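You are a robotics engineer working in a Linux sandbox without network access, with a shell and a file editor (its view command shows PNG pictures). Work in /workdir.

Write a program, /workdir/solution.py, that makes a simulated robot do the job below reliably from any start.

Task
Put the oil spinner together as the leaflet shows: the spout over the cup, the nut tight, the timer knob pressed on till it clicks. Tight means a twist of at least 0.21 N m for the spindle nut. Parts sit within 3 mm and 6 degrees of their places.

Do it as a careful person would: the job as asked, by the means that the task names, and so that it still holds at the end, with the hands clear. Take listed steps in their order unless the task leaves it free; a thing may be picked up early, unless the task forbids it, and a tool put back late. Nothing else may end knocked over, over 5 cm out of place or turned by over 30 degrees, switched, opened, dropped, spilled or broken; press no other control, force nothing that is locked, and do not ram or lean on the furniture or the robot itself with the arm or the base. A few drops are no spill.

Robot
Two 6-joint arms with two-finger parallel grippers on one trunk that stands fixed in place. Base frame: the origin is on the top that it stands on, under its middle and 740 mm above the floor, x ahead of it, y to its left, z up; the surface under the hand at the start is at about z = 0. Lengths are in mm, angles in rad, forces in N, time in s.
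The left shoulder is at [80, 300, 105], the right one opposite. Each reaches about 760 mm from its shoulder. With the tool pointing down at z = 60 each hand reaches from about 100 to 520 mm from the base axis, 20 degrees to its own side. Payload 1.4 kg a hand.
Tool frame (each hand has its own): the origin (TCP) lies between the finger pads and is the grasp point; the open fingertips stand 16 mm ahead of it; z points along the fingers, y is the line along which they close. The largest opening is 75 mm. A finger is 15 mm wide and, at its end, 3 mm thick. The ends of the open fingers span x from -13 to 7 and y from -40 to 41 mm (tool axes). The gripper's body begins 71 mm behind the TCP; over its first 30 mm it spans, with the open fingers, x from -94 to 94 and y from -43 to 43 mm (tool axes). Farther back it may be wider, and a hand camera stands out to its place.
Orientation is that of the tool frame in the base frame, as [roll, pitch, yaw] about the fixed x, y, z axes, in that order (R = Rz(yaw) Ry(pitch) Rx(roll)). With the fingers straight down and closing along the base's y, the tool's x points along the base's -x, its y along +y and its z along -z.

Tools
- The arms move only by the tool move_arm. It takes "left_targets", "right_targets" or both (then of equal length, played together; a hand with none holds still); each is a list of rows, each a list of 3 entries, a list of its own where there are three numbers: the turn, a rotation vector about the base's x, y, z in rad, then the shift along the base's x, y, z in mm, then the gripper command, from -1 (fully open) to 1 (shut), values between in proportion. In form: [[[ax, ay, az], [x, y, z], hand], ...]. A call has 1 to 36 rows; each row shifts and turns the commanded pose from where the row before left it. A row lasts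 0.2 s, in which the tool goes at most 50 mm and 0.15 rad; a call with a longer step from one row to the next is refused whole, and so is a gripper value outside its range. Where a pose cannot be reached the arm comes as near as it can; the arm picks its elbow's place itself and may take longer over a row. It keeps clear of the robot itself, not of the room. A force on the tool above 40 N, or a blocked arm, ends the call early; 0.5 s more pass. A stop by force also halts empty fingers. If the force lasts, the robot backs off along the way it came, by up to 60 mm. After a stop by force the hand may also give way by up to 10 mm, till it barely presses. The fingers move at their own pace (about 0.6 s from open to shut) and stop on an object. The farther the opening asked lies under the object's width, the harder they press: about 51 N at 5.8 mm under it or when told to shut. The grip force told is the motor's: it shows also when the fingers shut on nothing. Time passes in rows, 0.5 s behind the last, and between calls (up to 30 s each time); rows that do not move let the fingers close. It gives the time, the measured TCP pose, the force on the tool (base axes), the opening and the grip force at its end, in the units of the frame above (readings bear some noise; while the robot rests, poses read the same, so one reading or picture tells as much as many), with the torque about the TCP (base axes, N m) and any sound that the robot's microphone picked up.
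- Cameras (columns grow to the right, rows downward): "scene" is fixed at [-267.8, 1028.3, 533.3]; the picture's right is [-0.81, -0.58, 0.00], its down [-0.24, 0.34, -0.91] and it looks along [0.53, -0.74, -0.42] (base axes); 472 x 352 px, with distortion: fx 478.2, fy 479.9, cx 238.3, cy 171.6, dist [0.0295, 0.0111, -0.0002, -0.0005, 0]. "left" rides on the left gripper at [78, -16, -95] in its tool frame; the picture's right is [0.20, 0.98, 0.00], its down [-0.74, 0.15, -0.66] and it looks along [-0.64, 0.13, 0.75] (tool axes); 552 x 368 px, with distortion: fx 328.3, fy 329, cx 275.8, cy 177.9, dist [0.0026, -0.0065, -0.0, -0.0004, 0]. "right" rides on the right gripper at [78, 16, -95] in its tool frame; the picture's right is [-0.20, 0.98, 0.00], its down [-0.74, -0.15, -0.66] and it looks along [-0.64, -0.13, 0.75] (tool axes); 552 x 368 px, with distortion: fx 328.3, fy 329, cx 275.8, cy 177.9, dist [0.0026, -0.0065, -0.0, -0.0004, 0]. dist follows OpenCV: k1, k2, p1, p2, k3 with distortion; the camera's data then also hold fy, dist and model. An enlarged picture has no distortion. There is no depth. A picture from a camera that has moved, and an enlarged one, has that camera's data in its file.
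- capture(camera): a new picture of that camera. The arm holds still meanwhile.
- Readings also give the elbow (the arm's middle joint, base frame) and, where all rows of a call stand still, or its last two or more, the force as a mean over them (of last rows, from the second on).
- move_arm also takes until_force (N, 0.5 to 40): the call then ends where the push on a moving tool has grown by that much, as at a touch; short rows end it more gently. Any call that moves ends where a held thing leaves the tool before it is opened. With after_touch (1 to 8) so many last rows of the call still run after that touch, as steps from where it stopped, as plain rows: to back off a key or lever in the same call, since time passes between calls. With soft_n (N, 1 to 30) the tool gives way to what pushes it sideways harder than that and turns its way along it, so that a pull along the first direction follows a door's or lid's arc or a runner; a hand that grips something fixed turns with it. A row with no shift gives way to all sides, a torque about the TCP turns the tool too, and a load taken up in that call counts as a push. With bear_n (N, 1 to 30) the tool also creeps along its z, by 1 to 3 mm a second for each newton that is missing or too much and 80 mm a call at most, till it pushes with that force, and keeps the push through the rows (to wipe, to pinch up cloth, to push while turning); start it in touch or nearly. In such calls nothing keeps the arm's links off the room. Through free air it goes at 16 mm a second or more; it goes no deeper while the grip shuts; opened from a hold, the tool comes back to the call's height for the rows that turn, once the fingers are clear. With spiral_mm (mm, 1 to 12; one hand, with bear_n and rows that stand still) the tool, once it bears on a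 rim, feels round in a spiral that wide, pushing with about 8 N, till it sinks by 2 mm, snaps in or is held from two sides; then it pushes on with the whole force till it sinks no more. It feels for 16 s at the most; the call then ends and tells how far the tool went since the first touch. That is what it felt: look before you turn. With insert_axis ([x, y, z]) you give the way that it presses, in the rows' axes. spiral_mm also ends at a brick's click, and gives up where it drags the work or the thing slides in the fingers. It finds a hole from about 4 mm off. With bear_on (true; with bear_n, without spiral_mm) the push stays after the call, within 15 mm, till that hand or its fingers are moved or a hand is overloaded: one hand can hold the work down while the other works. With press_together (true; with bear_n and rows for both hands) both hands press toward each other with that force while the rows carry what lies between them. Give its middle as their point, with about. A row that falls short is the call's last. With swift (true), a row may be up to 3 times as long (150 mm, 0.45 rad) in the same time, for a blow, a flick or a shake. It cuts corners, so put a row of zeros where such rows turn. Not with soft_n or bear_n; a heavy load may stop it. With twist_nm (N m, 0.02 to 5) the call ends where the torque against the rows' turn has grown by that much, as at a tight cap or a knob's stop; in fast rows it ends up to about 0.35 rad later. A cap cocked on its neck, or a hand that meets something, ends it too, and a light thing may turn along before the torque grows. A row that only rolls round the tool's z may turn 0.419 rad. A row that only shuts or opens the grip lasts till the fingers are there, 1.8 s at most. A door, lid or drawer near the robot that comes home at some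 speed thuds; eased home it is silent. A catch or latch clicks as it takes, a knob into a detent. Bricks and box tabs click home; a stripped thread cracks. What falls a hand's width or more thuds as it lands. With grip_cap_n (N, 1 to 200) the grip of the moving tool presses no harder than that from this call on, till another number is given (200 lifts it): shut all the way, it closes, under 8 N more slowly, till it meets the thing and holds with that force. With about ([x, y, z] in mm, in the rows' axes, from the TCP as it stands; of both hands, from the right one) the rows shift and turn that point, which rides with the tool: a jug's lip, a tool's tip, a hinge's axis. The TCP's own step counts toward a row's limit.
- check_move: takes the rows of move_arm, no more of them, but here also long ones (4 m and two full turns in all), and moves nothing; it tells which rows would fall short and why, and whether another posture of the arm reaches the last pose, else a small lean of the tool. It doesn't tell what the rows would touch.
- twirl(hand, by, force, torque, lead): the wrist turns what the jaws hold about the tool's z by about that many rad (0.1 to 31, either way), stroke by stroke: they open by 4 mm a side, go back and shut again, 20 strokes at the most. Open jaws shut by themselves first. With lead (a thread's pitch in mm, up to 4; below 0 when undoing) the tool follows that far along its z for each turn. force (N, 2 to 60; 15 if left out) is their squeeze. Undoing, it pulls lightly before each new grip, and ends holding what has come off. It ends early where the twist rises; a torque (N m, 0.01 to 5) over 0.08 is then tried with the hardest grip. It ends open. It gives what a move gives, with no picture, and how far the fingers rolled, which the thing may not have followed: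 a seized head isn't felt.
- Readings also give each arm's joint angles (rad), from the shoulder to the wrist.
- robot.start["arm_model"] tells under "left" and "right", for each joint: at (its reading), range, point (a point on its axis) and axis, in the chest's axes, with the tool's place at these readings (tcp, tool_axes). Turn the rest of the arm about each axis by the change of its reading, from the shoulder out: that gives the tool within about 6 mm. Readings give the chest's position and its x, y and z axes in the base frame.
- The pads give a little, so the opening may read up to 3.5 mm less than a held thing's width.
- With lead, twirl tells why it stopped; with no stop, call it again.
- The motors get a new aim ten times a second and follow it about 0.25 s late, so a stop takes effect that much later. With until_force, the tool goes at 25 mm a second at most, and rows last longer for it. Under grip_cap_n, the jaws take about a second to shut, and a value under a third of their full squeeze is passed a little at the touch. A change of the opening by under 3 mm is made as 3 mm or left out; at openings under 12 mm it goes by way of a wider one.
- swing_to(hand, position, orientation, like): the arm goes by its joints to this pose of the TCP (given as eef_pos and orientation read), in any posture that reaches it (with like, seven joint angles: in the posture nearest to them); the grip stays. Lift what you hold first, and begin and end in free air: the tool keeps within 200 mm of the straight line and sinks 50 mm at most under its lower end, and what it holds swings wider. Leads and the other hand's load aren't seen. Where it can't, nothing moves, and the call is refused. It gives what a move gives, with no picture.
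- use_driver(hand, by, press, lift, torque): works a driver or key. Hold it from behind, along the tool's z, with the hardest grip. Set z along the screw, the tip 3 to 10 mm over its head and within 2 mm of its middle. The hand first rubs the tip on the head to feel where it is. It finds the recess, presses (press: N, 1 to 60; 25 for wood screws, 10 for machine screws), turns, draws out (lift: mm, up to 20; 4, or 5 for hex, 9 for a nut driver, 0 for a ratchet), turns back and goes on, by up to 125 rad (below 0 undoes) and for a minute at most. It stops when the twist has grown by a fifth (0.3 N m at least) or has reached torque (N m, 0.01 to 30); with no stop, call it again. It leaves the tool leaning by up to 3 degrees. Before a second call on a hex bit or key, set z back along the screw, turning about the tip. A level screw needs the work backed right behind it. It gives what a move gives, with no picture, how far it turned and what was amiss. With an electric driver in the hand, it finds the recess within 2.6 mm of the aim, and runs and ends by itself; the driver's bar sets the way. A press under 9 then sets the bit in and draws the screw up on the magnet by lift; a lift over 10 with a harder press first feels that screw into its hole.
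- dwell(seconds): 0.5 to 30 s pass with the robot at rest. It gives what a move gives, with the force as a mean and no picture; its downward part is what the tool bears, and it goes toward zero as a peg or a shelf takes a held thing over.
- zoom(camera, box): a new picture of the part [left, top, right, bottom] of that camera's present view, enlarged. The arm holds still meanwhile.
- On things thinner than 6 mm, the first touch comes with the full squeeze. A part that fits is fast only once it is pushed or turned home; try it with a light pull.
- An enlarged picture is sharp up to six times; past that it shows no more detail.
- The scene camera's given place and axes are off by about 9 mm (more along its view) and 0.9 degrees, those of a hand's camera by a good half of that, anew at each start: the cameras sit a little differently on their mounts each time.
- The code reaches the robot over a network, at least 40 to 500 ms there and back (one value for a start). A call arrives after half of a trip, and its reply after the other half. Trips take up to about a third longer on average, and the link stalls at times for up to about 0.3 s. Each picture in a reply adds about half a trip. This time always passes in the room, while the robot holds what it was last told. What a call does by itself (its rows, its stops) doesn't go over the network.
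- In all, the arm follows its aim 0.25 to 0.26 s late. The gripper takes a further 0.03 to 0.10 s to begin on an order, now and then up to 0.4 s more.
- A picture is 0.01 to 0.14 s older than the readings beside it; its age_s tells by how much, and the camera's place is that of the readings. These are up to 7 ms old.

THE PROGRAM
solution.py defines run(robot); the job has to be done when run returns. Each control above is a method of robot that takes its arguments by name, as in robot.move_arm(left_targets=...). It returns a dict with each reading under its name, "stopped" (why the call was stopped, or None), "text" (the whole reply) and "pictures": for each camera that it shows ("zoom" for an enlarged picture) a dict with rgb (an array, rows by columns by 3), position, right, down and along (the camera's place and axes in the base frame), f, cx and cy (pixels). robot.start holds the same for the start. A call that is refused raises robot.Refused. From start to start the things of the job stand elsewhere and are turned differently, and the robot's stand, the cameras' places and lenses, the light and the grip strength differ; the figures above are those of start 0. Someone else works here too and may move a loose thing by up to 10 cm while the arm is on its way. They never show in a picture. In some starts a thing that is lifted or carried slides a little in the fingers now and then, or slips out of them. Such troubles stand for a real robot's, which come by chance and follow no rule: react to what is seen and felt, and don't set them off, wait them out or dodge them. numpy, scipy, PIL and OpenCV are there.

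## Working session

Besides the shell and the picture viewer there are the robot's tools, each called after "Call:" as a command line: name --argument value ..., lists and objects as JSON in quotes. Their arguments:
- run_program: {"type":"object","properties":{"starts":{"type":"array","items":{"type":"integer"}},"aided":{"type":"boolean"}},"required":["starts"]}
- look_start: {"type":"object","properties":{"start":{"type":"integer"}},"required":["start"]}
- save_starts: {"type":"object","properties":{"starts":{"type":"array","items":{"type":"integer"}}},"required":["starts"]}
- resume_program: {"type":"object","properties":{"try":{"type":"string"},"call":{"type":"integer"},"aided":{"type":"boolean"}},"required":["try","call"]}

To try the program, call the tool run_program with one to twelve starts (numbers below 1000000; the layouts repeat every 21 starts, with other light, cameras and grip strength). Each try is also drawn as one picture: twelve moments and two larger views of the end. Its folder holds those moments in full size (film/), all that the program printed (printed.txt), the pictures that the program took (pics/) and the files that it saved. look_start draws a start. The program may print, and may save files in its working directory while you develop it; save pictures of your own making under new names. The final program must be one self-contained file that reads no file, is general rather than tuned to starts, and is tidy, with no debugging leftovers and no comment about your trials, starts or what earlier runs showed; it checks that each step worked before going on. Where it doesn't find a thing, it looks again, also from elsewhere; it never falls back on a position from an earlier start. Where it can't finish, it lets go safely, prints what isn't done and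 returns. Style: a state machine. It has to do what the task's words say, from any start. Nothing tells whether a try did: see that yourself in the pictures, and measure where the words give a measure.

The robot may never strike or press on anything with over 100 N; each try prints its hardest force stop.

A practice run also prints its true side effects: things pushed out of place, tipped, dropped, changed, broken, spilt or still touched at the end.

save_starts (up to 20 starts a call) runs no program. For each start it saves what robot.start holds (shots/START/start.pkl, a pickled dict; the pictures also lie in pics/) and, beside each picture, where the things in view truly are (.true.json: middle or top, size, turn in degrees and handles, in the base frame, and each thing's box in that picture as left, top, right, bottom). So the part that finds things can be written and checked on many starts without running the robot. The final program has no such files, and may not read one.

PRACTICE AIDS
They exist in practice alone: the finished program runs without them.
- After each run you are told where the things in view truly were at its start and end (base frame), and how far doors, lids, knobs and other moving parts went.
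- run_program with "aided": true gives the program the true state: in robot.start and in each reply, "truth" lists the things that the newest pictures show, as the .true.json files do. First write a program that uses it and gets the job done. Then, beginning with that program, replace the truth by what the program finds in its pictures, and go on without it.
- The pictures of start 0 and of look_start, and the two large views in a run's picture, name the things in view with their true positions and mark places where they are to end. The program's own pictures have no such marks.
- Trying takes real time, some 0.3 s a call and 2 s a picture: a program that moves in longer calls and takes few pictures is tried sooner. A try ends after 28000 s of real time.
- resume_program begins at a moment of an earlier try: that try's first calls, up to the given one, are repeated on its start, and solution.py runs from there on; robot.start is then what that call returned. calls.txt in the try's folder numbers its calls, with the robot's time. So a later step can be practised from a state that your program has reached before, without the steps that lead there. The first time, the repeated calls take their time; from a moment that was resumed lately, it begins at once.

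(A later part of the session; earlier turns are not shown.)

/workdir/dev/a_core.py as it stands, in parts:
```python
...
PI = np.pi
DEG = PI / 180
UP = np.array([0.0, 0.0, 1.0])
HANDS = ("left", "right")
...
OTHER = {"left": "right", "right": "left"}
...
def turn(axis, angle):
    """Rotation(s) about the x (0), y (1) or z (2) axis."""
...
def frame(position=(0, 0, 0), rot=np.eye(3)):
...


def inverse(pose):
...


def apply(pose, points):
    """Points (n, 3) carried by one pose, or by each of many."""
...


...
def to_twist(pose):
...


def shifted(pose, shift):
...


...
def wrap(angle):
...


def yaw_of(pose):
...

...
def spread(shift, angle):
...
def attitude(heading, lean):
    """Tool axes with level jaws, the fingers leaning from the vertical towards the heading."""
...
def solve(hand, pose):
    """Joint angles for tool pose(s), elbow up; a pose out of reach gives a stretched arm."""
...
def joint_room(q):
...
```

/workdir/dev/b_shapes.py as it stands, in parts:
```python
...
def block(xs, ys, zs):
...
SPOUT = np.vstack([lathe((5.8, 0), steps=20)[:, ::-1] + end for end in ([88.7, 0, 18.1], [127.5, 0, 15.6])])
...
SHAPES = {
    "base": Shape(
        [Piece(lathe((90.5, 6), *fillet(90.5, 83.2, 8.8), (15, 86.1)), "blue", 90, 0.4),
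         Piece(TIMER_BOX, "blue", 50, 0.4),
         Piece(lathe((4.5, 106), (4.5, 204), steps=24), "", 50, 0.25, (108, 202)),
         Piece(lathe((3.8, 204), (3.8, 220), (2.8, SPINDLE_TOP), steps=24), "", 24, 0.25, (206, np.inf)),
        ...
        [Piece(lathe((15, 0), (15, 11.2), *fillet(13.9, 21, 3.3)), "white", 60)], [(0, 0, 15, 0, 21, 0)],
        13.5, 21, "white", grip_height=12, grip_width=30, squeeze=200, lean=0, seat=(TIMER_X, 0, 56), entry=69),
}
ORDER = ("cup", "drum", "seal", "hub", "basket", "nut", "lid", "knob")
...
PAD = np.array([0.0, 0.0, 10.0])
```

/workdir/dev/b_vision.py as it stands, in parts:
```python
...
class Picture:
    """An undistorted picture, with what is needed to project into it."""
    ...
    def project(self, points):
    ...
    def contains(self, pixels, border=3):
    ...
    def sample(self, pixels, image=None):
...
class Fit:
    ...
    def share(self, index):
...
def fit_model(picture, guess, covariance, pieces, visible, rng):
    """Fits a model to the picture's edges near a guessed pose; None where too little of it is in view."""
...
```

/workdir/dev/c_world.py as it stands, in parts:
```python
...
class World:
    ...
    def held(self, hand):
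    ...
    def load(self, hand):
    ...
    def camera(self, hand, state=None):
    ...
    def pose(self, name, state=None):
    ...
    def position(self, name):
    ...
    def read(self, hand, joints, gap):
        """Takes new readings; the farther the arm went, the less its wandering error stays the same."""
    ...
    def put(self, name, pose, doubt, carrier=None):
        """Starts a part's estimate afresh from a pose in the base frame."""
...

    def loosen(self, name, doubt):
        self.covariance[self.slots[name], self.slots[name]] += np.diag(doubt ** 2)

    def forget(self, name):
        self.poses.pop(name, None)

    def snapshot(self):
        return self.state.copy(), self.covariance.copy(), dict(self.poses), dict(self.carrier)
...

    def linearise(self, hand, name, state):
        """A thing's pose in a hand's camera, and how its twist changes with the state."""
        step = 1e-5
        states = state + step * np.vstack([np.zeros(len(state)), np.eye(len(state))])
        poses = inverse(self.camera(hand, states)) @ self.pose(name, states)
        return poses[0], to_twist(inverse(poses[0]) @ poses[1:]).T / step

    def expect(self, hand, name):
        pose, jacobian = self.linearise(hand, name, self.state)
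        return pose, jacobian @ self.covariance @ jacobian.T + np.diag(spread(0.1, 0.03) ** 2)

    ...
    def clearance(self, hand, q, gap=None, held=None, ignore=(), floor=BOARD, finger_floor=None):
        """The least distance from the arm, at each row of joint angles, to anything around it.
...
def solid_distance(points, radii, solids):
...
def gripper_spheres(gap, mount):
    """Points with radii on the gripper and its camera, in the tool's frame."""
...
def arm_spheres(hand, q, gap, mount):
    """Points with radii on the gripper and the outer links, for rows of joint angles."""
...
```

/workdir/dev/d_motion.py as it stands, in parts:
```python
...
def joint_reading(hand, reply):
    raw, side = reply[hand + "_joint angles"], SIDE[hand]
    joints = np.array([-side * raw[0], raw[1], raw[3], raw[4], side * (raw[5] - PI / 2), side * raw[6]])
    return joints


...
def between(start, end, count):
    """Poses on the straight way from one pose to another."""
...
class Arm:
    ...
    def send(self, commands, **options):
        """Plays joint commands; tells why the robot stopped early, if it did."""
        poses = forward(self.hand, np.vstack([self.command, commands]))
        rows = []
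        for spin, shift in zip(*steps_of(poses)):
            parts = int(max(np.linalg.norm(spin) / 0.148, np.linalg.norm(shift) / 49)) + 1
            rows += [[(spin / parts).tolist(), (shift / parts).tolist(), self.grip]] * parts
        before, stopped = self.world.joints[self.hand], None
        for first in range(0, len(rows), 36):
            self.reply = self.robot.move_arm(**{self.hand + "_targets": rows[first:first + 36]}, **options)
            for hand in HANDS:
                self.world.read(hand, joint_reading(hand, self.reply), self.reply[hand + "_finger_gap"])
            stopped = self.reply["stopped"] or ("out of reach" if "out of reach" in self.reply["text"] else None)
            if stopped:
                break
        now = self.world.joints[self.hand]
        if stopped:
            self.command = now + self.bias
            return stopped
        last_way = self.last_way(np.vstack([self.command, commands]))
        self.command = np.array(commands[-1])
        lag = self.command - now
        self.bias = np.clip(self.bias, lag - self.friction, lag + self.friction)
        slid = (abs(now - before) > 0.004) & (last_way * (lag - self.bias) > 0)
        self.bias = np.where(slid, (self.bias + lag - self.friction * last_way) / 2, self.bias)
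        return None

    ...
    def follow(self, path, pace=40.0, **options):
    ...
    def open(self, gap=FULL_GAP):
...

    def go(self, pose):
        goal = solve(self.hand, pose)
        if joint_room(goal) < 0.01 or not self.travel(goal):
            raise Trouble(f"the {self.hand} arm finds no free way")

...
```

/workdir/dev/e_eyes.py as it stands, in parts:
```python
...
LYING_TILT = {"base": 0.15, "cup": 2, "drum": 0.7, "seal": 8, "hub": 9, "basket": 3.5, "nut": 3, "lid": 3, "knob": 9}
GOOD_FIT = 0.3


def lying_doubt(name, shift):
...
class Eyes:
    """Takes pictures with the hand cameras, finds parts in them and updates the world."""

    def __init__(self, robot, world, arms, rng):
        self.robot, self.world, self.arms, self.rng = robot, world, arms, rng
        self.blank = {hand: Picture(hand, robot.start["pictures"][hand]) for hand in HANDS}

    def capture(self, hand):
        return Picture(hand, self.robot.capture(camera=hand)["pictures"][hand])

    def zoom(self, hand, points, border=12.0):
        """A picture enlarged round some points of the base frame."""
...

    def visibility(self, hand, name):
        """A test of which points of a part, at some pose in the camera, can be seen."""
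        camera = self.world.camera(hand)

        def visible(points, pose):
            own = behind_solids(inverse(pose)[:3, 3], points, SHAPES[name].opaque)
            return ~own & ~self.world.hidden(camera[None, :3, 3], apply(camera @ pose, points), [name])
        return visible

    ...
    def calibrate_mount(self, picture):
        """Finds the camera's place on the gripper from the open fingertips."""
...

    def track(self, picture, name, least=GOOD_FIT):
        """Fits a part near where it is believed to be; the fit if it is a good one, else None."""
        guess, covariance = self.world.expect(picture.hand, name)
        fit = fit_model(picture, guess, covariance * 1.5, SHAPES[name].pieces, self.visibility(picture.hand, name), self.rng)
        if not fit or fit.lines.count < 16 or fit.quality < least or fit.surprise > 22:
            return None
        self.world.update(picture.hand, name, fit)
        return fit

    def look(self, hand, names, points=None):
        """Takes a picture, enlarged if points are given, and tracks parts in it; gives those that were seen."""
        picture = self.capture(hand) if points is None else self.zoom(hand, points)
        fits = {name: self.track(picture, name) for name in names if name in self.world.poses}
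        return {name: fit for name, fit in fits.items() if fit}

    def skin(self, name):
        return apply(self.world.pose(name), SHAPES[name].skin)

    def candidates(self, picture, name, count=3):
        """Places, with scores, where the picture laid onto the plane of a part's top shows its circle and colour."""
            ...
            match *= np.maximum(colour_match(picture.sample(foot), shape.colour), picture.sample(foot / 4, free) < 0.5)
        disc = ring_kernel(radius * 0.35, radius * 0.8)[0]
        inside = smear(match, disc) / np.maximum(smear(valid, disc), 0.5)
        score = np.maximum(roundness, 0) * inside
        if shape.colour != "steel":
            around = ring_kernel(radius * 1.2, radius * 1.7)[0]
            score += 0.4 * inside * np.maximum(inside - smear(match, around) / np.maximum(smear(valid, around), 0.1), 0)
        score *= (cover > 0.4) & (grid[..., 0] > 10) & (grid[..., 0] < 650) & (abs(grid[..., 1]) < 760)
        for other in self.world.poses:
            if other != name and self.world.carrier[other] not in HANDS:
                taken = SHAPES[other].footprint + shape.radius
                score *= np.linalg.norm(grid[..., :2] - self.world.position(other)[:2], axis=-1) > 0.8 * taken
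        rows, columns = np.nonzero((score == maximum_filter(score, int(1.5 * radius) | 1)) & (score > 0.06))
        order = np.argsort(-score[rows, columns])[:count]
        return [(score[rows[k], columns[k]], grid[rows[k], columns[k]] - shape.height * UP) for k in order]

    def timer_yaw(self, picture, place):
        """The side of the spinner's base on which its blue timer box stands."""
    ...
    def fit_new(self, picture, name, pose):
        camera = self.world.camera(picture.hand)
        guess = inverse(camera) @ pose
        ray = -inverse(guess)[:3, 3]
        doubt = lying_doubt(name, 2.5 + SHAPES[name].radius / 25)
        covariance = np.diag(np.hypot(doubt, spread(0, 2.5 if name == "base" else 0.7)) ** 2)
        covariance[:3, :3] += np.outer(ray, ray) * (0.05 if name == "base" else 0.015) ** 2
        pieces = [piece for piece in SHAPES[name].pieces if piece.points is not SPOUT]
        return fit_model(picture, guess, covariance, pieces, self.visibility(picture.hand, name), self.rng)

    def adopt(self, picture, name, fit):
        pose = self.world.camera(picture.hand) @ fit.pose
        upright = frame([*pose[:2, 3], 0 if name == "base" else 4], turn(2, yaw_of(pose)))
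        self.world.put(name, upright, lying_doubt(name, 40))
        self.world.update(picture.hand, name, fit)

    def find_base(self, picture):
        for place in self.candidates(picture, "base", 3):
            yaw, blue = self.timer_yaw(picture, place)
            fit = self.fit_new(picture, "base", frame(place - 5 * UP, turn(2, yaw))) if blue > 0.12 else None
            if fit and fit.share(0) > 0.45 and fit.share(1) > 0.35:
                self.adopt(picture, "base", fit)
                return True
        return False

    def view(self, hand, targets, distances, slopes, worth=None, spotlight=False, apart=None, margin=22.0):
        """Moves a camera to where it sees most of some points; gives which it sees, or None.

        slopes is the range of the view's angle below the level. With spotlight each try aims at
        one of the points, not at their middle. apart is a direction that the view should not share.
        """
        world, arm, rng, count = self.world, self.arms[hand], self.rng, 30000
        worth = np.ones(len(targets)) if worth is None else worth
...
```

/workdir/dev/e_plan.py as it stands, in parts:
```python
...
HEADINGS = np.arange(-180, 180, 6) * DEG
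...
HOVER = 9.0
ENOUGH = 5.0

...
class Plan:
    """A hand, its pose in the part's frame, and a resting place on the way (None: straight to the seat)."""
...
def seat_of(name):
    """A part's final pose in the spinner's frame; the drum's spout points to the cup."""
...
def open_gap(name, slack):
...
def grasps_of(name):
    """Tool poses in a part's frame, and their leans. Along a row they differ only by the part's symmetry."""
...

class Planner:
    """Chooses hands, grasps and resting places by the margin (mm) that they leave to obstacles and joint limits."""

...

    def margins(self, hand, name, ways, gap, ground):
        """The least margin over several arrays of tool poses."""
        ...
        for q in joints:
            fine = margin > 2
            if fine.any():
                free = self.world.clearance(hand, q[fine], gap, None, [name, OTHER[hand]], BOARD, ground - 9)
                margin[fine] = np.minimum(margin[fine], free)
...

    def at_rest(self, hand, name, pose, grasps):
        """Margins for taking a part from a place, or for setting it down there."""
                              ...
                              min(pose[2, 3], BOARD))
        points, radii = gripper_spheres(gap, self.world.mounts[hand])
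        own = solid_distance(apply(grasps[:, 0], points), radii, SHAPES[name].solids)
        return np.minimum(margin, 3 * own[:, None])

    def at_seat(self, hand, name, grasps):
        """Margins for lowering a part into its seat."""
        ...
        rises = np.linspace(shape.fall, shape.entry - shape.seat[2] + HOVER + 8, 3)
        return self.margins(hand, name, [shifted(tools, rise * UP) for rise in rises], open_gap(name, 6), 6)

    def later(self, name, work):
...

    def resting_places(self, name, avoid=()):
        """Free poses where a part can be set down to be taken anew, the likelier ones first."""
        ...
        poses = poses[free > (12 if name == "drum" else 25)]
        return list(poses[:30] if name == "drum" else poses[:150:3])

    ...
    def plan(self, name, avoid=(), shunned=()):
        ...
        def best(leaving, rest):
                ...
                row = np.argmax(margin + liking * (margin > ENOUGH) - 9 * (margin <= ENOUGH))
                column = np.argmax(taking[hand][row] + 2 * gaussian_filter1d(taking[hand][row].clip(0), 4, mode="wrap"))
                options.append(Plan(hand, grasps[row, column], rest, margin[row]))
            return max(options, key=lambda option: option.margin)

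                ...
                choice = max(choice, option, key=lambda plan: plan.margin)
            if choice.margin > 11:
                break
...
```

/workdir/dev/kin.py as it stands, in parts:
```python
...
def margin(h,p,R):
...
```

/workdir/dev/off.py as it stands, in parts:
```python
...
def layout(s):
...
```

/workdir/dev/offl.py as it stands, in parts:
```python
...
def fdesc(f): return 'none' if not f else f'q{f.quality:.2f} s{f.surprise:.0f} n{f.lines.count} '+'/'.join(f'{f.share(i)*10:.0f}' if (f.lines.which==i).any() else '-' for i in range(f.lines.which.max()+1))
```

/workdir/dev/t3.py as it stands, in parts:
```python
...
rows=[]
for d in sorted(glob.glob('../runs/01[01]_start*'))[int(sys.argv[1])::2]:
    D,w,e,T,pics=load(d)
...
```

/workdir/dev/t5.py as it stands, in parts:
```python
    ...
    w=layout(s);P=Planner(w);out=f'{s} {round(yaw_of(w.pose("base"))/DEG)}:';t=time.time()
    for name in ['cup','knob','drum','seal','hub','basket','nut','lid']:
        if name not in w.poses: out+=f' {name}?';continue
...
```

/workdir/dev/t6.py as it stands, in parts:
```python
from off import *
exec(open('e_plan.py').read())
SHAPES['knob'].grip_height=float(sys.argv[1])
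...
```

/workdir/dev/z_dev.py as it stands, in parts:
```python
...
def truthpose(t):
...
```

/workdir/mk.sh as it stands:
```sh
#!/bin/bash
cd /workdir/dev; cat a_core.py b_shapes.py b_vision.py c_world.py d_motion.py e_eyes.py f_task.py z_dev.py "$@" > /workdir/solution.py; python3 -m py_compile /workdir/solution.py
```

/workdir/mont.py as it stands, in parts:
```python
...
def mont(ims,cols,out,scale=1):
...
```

```bash
cd /workdir/dev; python3 - <<'E'
s=open('e_plan.py').read()
s=s.replace('''            fine = margin > 2
            if fine.any():''','''            fine = margin > 2
            margin[~fine] = 0
            if fine.any():''')
open('e_plan.py','w').write(s)
E
cat > t7.py <<'E'
from off import *
exec(open('e_plan.py').read())
SHAPES['knob'].grip_height=15
for s in (0,5,10,14,15):
    w=layout(s);P=Planner(w);g,L=grasps_of('knob')
    for n in ORDER[:-1]: w.put(n,w.pose('base')@seat_of(n),np.zeros(6),'base')
    for h in HANDS:
        T=w.pose('base')@seat_of('knob')@g;m=P.at_seat(h,'knob',g)
        for i in (2,3,4,5,23,24):
            j=m[i].argmax()
            if m[i,j]<=0: continue
            q=solve(h,T[i,j])[None];q2=solve(h,shifted(T[i,j],30*UP))[None];o=f'{s} {h} lean {L[i]/DEG:.0f} head {wrap(HEADINGS[j]+PI)/DEG:.0f} m{m[i,j]:.1f} room {joint_room(q)[0]:.2f}/{joint_room(q2)[0]:.2f} q {q[0].round(1)}'
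            for n in ('base','drum','lid'):
                pts,r,_=arm_spheres(h,q,36,w.mounts[h]);d=[solid_distance(apply(inverse(w.pose(n)),pts[:,k:k+1]),r[k:k+1],SHAPES[n].solids)[0] for k in range(len(r))];o+=f' {n} {min(d):.0f}@{np.argmin(d)}/{len(r)}'
            o+=f' rest {w.clearance(h,q,36,None,list(SHAPES)+[OTHER[h]])[0]:.0f}'
            print(o)
E
export OMP_NUM_THREADS=1 OPENBLAS_NUM_THREADS=1; python3 t7.py
```

```text
0 left lean -45 head 72 m3.1 room 0.19/0.09 q [ 0.1  0.7  1.4  1.3 -0.7  1.1] base 3@13/364 drum 6@33/364 lid 34@0/364 rest 23
0 left lean -40 head 72 m3.1 room 0.22/0.12 q [ 0.1  0.7  1.4  1.3 -0.7  1.2] base 3@13/364 drum 4@77/364 lid 30@0/364 rest 33
0 left lean -35 head 66 m3.1 room 0.15/0.04 q [ 0.   0.7  1.3  1.4 -0.6  1.1] base 3@13/364 drum 6@77/364 lid 25@0/364 rest 29
0 left lean -30 head 66 m3.1 room 0.18/0.07 q [-0.   0.7  1.3  1.4 -0.5  1.2] base 3@13/364 drum 3@77/364 lid 22@0/364 rest 39
5 right lean -45 head -72 m3.1 room 0.12/0.12 q [ 0.4  0.8  1.2  0.9  0.7 -1.9] base 3@143/364 drum 6@163/364 lid 34@0/364 rest 17
5 right lean -40 head -72 m3.1 room 0.12/0.12 q [ 0.4  0.8  1.1  1.   0.7 -1.9] base 3@143/364 drum 4@207/364 lid 30@0/364 rest 21
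5 right lean -35 head -66 m3.1 room 0.25/0.15 q [ 0.4  1.   0.8  1.2  0.6 -1.8] base 3@143/364 drum 6@207/364 lid 25@0/364 rest 17
10 left lean -45 head 48 m3.9 room 0.22/0.04 q [-0.6  1.1  0.7  1.3 -0.8  1.7] base 5@13/364 drum 13@19/364 lid 37@0/364 rest 26
10 left lean -40 head 54 m3.9 room 0.25/0.25 q [-0.6  0.9  0.9  1.1 -0.7  1.8] base 4@13/364 drum 11@25/364 lid 30@0/364 rest 42
10 left lean -35 head 54 m3.9 room 0.24/0.19 q [-0.6  1.   0.8  1.2 -0.6  1.8] base 4@13/364 drum 10@25/364 lid 23@0/364 rest 51
10 left lean -30 head 54 m4.0 room 0.23/0.07 q [-0.6  1.   0.7  1.3 -0.5  1.8] base 4@13/364 drum 9@25/364 lid 18@0/364 rest 55
10 left lean 65 head -132 m4.9 room 0.22/0.08 q [-0.6  1.   0.7  1.2 -1.1 -1.4] base 5@147/364 drum 6@227/364 lid 29@227/364 rest 21
14 right lean -40 head -72 m3.1 room 0.22/0.12 q [ 0.1  0.8  1.2  1.3  0.7 -1.3] base 3@143/364 drum 4@207/364 lid 30@0/364 rest 7
15 left lean -40 head 72 m3.1 room 0.20/0.09 q [-0.1  0.8  1.2  1.3 -0.7  1.3] base 3@13/364 drum 4@77/364 lid 30@0/364 rest 11
15 right lean -45 head -72 m3.1 room 0.14/0.14 q [ 0.6  1.   0.8  1.1  0.8 -1.9] base 3@143/364 drum 6@163/364 lid 34@0/364 rest 30
```

```bash
cd /workdir/dev; sed -i 's/grip_height=12, grip_width=30, squeeze=200, lean=0/grip_height=15, grip_width=30, squeeze=200, lean=0/' b_shapes.py
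python3 - <<'E'
s=open('e_plan.py').read()
s=s.replace('''        return self.margins(hand, name, [shifted(tools, rise * UP) for rise in rises], open_gap(name, 6), 6)
''','''        margin = self.margins(hand, name, [shifted(tools, rise * UP) for rise in rises], open_gap(name, 4), 6)
        return margin
''')
open('e_plan.py','w').write(s)
E
sed -i "s/for name in \['cup','knob','drum','seal','hub','basket','nut','lid'\]/for name in sys.argv[2].split(',')/" t5.py
export OMP_NUM_THREADS=1 OPENBLAS_NUM_THREADS=1; python3 t5.py 0 cup,knob & python3 t5.py 1 cup,knob; wait
```

```text
0 4: cup l40 m22; knob l-30 m4; 14s
1 -93: cup l5 m22; knob l5 m5 via[350  49  55]; 15s
2 -169: cup l5 m22; knob l-30 m8; 1s
3 160: cup r50 m6; knob l-0 m5 via[163 -39  55]; 15s
5 -10: cup l40 m22; knob l25 m3 via[492  29  55]; 15s
6 -92: cup l35 m22; knob l10 m5 via[404  30  55]; 15s
7 -163: cup l5 m22; knob l-0 m4 via[113   0  55]; 15s
8 -90: cup l40 m18; knob l10 m5 via[385  38  55]; 14s
10 13: cup r50 m22; knob l-30 m5; 16s
13 -86: cup? knob l-0 m6 via[230   0   4]; 15s
14 -4: cup l40 m22; knob r-40 m3; 14s
15 0: cup l40 m22; knob l-40 m3; 14s
18 172: cup? knob l-30 m8; 1s
17 159: cup l15 m17; knob l-0 m5 via[119  50  55]; 15s
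19 -96: cup l40 m18; knob l-15 m5 via[308  42  55]; 14s
```

```bash
cd /workdir/dev; python3 - <<'E'
s=open('e_plan.py').read()
s=s.replace('''        margin = self.margins(hand, name, [shifted(tools, rise * UP) for rise in rises], open_gap(name, 4), 6)
        return margin
''','''        return self.margins(hand, name, [shifted(tools, rise * UP) for rise in rises], open_gap(name, 4), 6)
''').replace("ENOUGH = 5.0","ENOUGH = 7.0").replace("poses[:150:3]","poses[:100:4]").replace("if choice.margin > 11:","if choice.margin > min(11, max(row.max() for row in seating.values()) - 3):")
s=s.replace('''    def resting_places(''','''    def seating_poses(self, hand, name):
        """The turns about its own axis with which the held part can be seated, and their margins."""
        spins = frame(rot=turn(2, np.zeros(1) if name == "drum" else HEADINGS))
        return seat_of(name) @ spins, self.at_seat(hand, name, spins @ inverse(self.world.poses[name]))

    def resting_poses(self, hand, name, rest):
        spins = frame(rot=turn(2, np.zeros(1) if name == "drum" else HEADINGS))
        return rest @ spins, self.at_rest(hand, name, rest, (spins @ inverse(self.world.poses[name]))[None], False)[0]

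    def stroke(self, pose, hands=HANDS, leans=np.arange(20, 66, 5) * DEG):
        """The hand, lean and first and last heading of the longest clockwise sweep round the nut."""
        options = []
        for hand in hands:
            lean, heading = np.meshgrid(leans, HEADINGS, indexing="ij")
            tools = frame(pose[:3, 3] + SHAPES["nut"].grip_height * UP, attitude(heading, lean)) @ frame(-PAD)
            margins = self.margins(hand, "nut", [tools, shifted(tools, 6 * UP)], open_gap("nut", 14), 6)
            for row, margin in zip(leans, margins):
                first, count = longest_run(margin > 6)
                span = min(count - 1, 24) * 6 * DEG
                middle = HEADINGS[first] + (count - 1) * 3 * DEG
                options.append((span - 0.5 * row, hand, row, middle + span / 2, middle - span / 2))
        return max(options)[1:]

    def resting_places(''')
s=s.replace('''def at_rest(self, hand, name, pose, grasps):''','''def at_rest(self, hand, name, pose, grasps, own=True):''')
s=s.replace('''        points, radii = gripper_spheres(gap, self.world.mounts[hand])
        own = solid_distance(apply(grasps[:, 0], points), radii, SHAPES[name].solids)
        return np.minimum(margin, 3 * own[:, None])''','''        if not own:
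            return margin
        points, radii = gripper_spheres(gap, self.world.mounts[hand])
        return np.minimum(margin, 3 * solid_distance(apply(grasps[:, 0], points), radii, SHAPES[name].solids)[:, None])''')
s=s.replace('''class Planner:''','''def longest_run(flags):
    """The start and length of the longest stretch of true flags on a ring."""
    runs = [(np.argmin(np.append(np.roll(flags, -first), False)), first) for first in range(len(flags))]
    return max(runs)[::-1]


def roomiest(margins):
    """The index of a good margin on a ring that also has good neighbours."""
    return np.argmax(margins + gaussian_filter1d(margins.clip(0), 3, mode="wrap") * (margins > margins.max() - 3))


class Planner:''')
s=s.replace('''                column = np.argmax(taking[hand][row] + 2 * gaussian_filter1d(taking[hand][row].clip(0), 4, mode="wrap"))
                options.append(Plan(hand, grasps[row, column], rest, margin[row]))''','''                options.append(Plan(hand, grasps[row, roomiest(taking[hand][row])], rest, margin[row]))''')
open('e_plan.py','w').write(s)

s=open('c_world.py').read()
s=s.replace('''    def linearise(self, hand, name, state):
        """A thing's pose in a hand's camera, and how its twist changes with the state."""''','''    def linearise(self, viewer, name, state):
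        """A thing's pose in a hand's camera or in a part's frame, and how its twist changes with the state."""''')
s=s.replace("poses = inverse(self.camera(hand, states)) @ self.pose(name, states)","poses = inverse((self.camera if viewer in HANDS else self.pose)(viewer, states)) @ self.pose(name, states)")
s=s.replace('''    def expect(self, hand, name):
        pose, jacobian = self.linearise(hand, name, self.state)''','''    def expect(self, viewer, name):
        pose, jacobian = self.linearise(viewer, name, self.state)''')
s=s.replace('''    def loosen(self''','''    def hand_over(self, name, carrier):
        """Gives a part another carrier, keeping what is known of its pose."""
        states = self.state + 1e-5 * np.vstack([np.zeros(len(self.state)), np.eye(len(self.state))])
        poses = self.pose(name, states)
        if carrier:
            poses = inverse(self.pose(carrier, states)) @ poses
        change = np.eye(len(self.state))
        change[self.slots[name]] = to_twist(inverse(poses[0]) @ poses[1:]).T / 1e-5
        self.covariance = change @ self.covariance @ change.T
        self.poses[name], self.carrier[name] = poses[0], carrier

    def loosen(self''')
s=s.replace("        self.poses.pop(name, None)\n","        self.poses.pop(name, None)\n        self.carrier.pop(name, None)\n")
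open('c_world.py','w').write(s)

s=open('d_motion.py').read()
s=s.replace('''    def go(self, pose):''','''    def withdraw(self):
        """Backs away from what is near, by the freest of a few short ways."""
        for _ in range(4):
            start, tool = self.joints, self.tool
            if self.world.clearance(self.hand, start[None], held=self.held())[0] > 18:
                return
            shifts = [30 * (up * UP - back * tool[:3, 2]) for up, back in ((1, 0), (0.6, 0.6), (0, 1), (-0.3, 1.2))]
            paths = [solve(self.hand, between(tool, shifted(tool, shift), 7)) for shift in shifts]
            paths += [np.linspace(start, start + step, 7) for step in ([0, -0.09, 0, 0, 0, 0], [0, 0, -0.1, 0, 0, 0])]
            paths = [path for path in paths if joint_room(path[3:]).min() > 0.005]
            if not paths:
                return
            free = [self.world.clearance(self.hand, path[1:], held=self.held()) for path in paths]
            self.follow(paths[int(np.argmax([row.min() + 0.2 * min(row[-1], 20) for row in free]))][1:], 12)

    def go(self, pose):''')
s=s.replace('''    joints = np.array([-side * raw[0], raw[1], raw[3], raw[4], side * (raw[5] - PI / 2), side * raw[6]])
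    return joints''','''    return np.array([-side * raw[0], raw[1], raw[3], raw[4], side * (raw[5] - PI / 2), side * raw[6]])''')
open('d_motion.py','w').write(s)

s=open('e_eyes.py').read()
s=s.replace('''GOOD_FIT = 0.3
''','''GOOD_FIT = 0.42
# For a part to count as found: its least candidate score, its least number of edge points, and the least share of
# them that must show on each of its first pieces. Parts that others could be mistaken for come first.
PROOF = {"base": (0.15, 70, (0.4, 0.35)), "drum": (0.3, 80, (0.6, 0.6)), "basket": (0.3, 80, (0.62, 0.62)),
         "lid": (0.35, 60, (0.6, 0, 0.45)), "hub": (0.45, 30, (0.55, 0.25)), "cup": (0.5, 50, (0.5, 0.55)),
         "seal": (0.7, 24, (0.65,)), "nut": (0.35, 24, (0.4, 0, 0.25)), "knob": (0.6, 16, (0.6,))}
''')
s=s.replace('''        self.blank = {hand''','''        self.spout_found = False
        self.blank = {hand''')
s=s.replace('''    def track(self, picture''','''    def pieces(self, name):
        return [piece for piece in SHAPES[name].pieces if self.spout_found or piece.points is not SPOUT]

    def track(self, picture''').replace("covariance * 1.5, SHAPES[name].pieces,","covariance * 1.5, self.pieces(name),")
a=s.index('    def look(');b=s.index('    def skin(')
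s=s[:a]+'''    def track_all(self, picture, skip=()):
        """Tracks the known parts, the spinner and what is on it first; gives the fits of those that were seen."""
        names = sorted(set(self.world.poses) - set(skip), key=lambda name: (
            name != "base", self.world.carrier[name] != "base", -SHAPES[name].radius))
        fits = {name: self.track(picture, name) for name in names}
        return {name: fit for name, fit in fits.items() if fit}

    def look(self, hand, points=None, border=12.0):
        """Takes a picture, enlarged round the points if they are given, and tracks the parts in it."""
        return self.track_all(self.capture(hand) if points is None else self.zoom(hand, points, border))

'''+s[b:]
a=s.index('    def find_base(');b=s.index('    def view(')
s=s[:a]+'''    def spot(self, picture, names):
        """Looks for parts anywhere in a picture; gives those found, and hints (name, score, place) at the others."""
        found, hints = [], []
        for name in (name for name in PROOF if name in names):
            least, count, shares = PROOF[name]
            for score, place in self.candidates(picture, name):
                yaw, blue = self.timer_yaw(picture, place) if name == "base" else (0, 1)
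                fit = self.fit_new(picture, name, frame(place, turn(2, yaw))) if score > least and blue > 0.1 else None
                if (fit and fit.surprise < 13 and fit.lines.count >= count
                        and all(fit.share(index) >= share for index, share in enumerate(shares))):
                    self.adopt(picture, name, fit)
                    found.append(name)
                    break
                if score > 0.6 * least and (name == "base" or fit and fit.quality > 0.45):
                    hints.append((name, score, place))
        return found, hints

    def spot_spout(self, picture, pose):
        """Looks for the spout all round a drum at a pose in the camera; tells whether it was found."""
        yaws = np.arange(0, 360, 0.75) * DEG
        spins = frame(rot=turn(2, yaws))
        along = apply(spins, block(np.linspace(99, 124, 8), [0], [16.8]))
        axis = apply(pose, along)
        across = np.cross(axis[:, -1:] - axis[:, :1], axis)
        across /= np.linalg.norm(across, axis=-1, keepdims=True)
        colours = [np.sqrt(picture.sample(picture.project(axis + offset * across)) + 0.01) for offset in (-8, -4, 4, 8)]
        sides = [np.linalg.norm(np.median(colours[a] - colours[b], axis=1), axis=-1) for a, b in ((0, 1), (3, 2))]
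        visible = self.visibility(picture.hand, "drum", SHAPES["drum"].solids[:1])
        free = visible(along.reshape(-1, 3), pose).reshape(-1, 8) & picture.contains(picture.project(axis), 10)
        score = np.sqrt(sides[0] * sides[1]) * (free.mean(1) > 0.7)
        peaks = np.nonzero((score == maximum_filter1d(score, 15, mode="wrap")) & (score > 0.04))[0]
        fits = [fit_model(picture, pose @ spins[k], np.diag(spread(0.3, [0.1, 0.1, 1]) ** 2), SHAPES["drum"].pieces[3:4],
                          self.visibility(picture.hand, "drum"), self.rng) for k in peaks[np.argsort(-score[peaks])[:4]]]
        fit = max((fit for fit in fits if fit and fit.lines.count >= 14), key=lambda fit: fit.quality, default=None)
        if not fit or fit.quality < 0.55:
            return False
        self.world.poses["drum"] = self.world.poses["drum"] @ frame(rot=turn(2, yaw_of(inverse(pose) @ fit.pose)))
        self.world.put("drum", self.world.pose("drum"), spread([6, 6, 3], [0.7, 0.7, 3]))
        self.spout_found = True
        self.spout_found = bool(self.track(picture, "drum"))
        return self.spout_found

'''+s[b:]
s=s.replace('''    def visibility(self, hand, name):''','''    def visibility(self, hand, name, solids=None):''').replace("points, SHAPES[name].opaque)\n            return ~own","points, solids or SHAPES[name].opaque)\n            return ~own")
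s=s.replace('''        self.world.put(name, upright, lying_doubt(name, 40))
''','''        self.world.put(name, upright, lying_doubt(name, 40))
        self.spout_found &= name != "drum"
''').replace("guess = inverse(camera) @ pose\n","guess = inverse(camera) @ shifted(pose, -5 * UP * (name == \"base\"))\n")
s=s.replace("if other != name and self.world.carrier[other] not in HANDS:","if name not in (other, \"base\") and self.world.carrier[other] not in HANDS:")
s=s.replace('''        for other in self.world.poses:
            if name not in''','''        for other in self.world.poses:
            if name not in''')
open('e_eyes.py','w').write(s)
E
cat > t8.py <<'E'
# replay the EKF with spotting
from offl import *
for d in sorted(glob.glob('../runs/01[01]_start*'))[int(sys.argv[1])::2]:
    D,w,e,T,pics=load(d);out=d[-7:];nf=0
    for n,(c,k,r) in enumerate(D['log']):
        if c in('start','move_arm'):
            for h in HANDS: w.read(h,joint_reading(h,r),r[h+'_finger_gap'])
        if c=='start':
            for h in HANDS: e.calibrate_mount(e.blank[h])
        if c=='capture':
            pic=Picture(k['camera'],r['pictures'][k['camera']]);e.calibrate_mount(pic)
            fits=e.track_all(pic);out+=f'\n  #{n}{pic.hand[0]} '+' '.join(f'{a}(q{f.quality:.1f} s{f.surprise:.0f})' for a,f in fits.items())
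            f,h=e.spot(pic,[a for a in SHAPES if a not in w.poses] if 'base' in w.poses else ['base']);out+=f' NEW {f}'*bool(f)+f' hints {[(a,round(float(b),1)) for a,b,_ in h]}'*bool(h)
            if 'drum' in w.poses and not e.spout_found and ('drum' in fits or 'drum' in f):
                ok=e.spot_spout(pic,w.expect(pic.hand,'drum')[0])
                if ok: out+=f' SPOUT {wrap(yaw_of(w.pose("drum"))-yaw_of(truthpose(T["drum"])))/DEG:.0f}'
    if len(sys.argv)<3: out=out.split('\n')[0]+' '+' '.join(l[l.index('SPOUT'):] for l in out.split('\n') if 'SPOUT' in l)
    print(out+'\n   '+' '.join(f'{a}{(w.position(a)-truthpose(T[a])[:3,3]).round().astype(int)}' if a in w.poses else a+'?' for a in SHAPES if a in T),flush=True)
E
export OMP_NUM_THREADS=1 OPENBLAS_NUM_THREADS=1; time (python3 t8.py 0 > /tmp/o0 & python3 t8.py 1 >/tmp/o1; wait); cat /tmp/o0 /tmp/o1
```

```text
_start0 SPOUT 2
   base[-6  3  0] cup[-10   9  -7] drum[-8  8 -4] seal[-7  4 -5] hub? basket[ 1  2 -2] nut[-1 -1 -2] lid[ 3  5 -3] knob?
_start3 
   base[ 5 -4  0] cup[ 2  1 -5] drum[ 1 -1 -4] seal[ 2 -2 -2] hub[ 2 -1 -3] basket[ 1 -7 -3] nut[ 2 -7  1] lid[ 3 -5 -3] knob?
start10 
   base[  0 -28   0] cup? drum[-17  -7  -7] seal[ -1 -11  -6] hub[ -3   4 -13] basket[ 0  2 -3] nut[29 41  4] lid[ 1 -3 -7] knob[ -1   4 -11]
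_start2 
   base[ 1 -4  0] cup[ 3  1 -2] drum[ 3 -4 -2] seal[2 2 4] hub[ 2 -1 -4] basket[-4 -2 -3] nut[183 429  10] lid[-5 -3 -1] knob[ 0  0 -3]
_start6 
   base? cup? drum? seal? hub? basket? nut? lid? knob?
_start8 SPOUT 5
   base[-11  18   0] cup[-34  12  -2] drum[-26  18  -2] seal[-23   8  -3] hub[-30   0 -12] basket[316 207  -7] nut[ 9  7 -3] lid[ 8 20 -3] knob[-26   7   3]
start17 
   base[-4 -2  0] cup[-8 -2 -2] drum[-8 -9  0] seal[-9 -2 -3] hub[-8 -2 -4] basket[-8 -2 -3] nut[135 428  -4] lid[-8 -3 -1] knob?
_start1 
   base[11 -2  0] cup[18 -2 -1] drum[16 -7 -3] seal[14 -4 -4] hub[15  1  0] basket[ 6 -1 -3] nut[ 0 -6 -6] lid[ -1 -10  -2] knob?
start13 
   base? cup? drum? seal? hub? basket? nut? lid? knob?
_start5 SPOUT 1
   base[-10   7   0] cup[-14   6  -3] drum[-11   9  -3] seal[-11   3   2] hub? basket[ 0  2 -3] nut[-3  4  0] lid[ 2  9 -5] knob?
_start7 SPOUT -1
   base[9 3 0] cup[-8 11 -4] drum[-8 11 -4] seal[-6  9 -6] hub? basket[11  0 -3] nut[12  0 -4] lid[13  4 -3] knob[-7 10 -5]
real	1m18.023s
user	2m20.119s
sys	0m5.710s
```

```bash
cd /workdir/dev; cat > t9.py <<'E'
from offl import *
ims=[]
for d in ['010_start17','011_start2','011_start10','011_start8','010_start3','011_start1','011_start5','010_start0','011_start7'][int(sys.argv[1])::2]:
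    D,w,e,T,pics=load('../runs/'+d)
    for n,pic in pics():
        if 'base' not in w.poses: continue
        cam=w.camera(pic.hand)
        for name in ('nut','knob','hub'):
          for sc,p in e.candidates(pic,name):
            if sc<.3: continue
            fit=e.fit_new(pic,name,frame(p))
            if not fit or fit.quality<.4: continue
            P=cam@fit.pose;err=np.linalg.norm((P[:3,3]-truthpose(T[name])[:3,3])[:2]) if name in T else 0
            good=fit.surprise<13 and fit.lines.count>=PROOF[name][1] and all(fit.share(i)>=s for i,s in enumerate(PROOF[name][2])) and sc>PROOF[name][0]
            if good!=(err<45):
                c=pic.project(fit.pose[:3,3]).astype(int);im=cv2.copyMakeBorder((pic.rgb**.8*255).astype(np.uint8),60,60,60,60,0)[max(c[1],0):c[1]+120,max(c[0],0):c[0]+120]
                if im.shape[:2]!=(120,120): continue
                im=cv2.resize(im,(200,200),interpolation=cv2.INTER_CUBIC);cv2.putText(im,f'{name} {"FALSE" if good else "miss"} sc{sc:.1f}',(2,14),0,.45,(255,255,0),1);cv2.putText(im,fdesc(fit),(2,192),0,.42,(255,255,0),1);ims.append(im)
pickle.dump(ims,open(f'/tmp/i{sys.argv[1]}','wb'))
E
export OMP_NUM_THREADS=1 OPENBLAS_NUM_THREADS=1; (python3 t9.py 0 & python3 t9.py 1; wait); python3 -c "
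import pickle,sys;sys.path.insert(0,'..');from mont import mont
i=pickle.load(open('/tmp/i0','rb'))+pickle.load(open('/tmp/i1','rb'));print(len(i));mont(i,7,'../m1.png')"
```

```text
30
```

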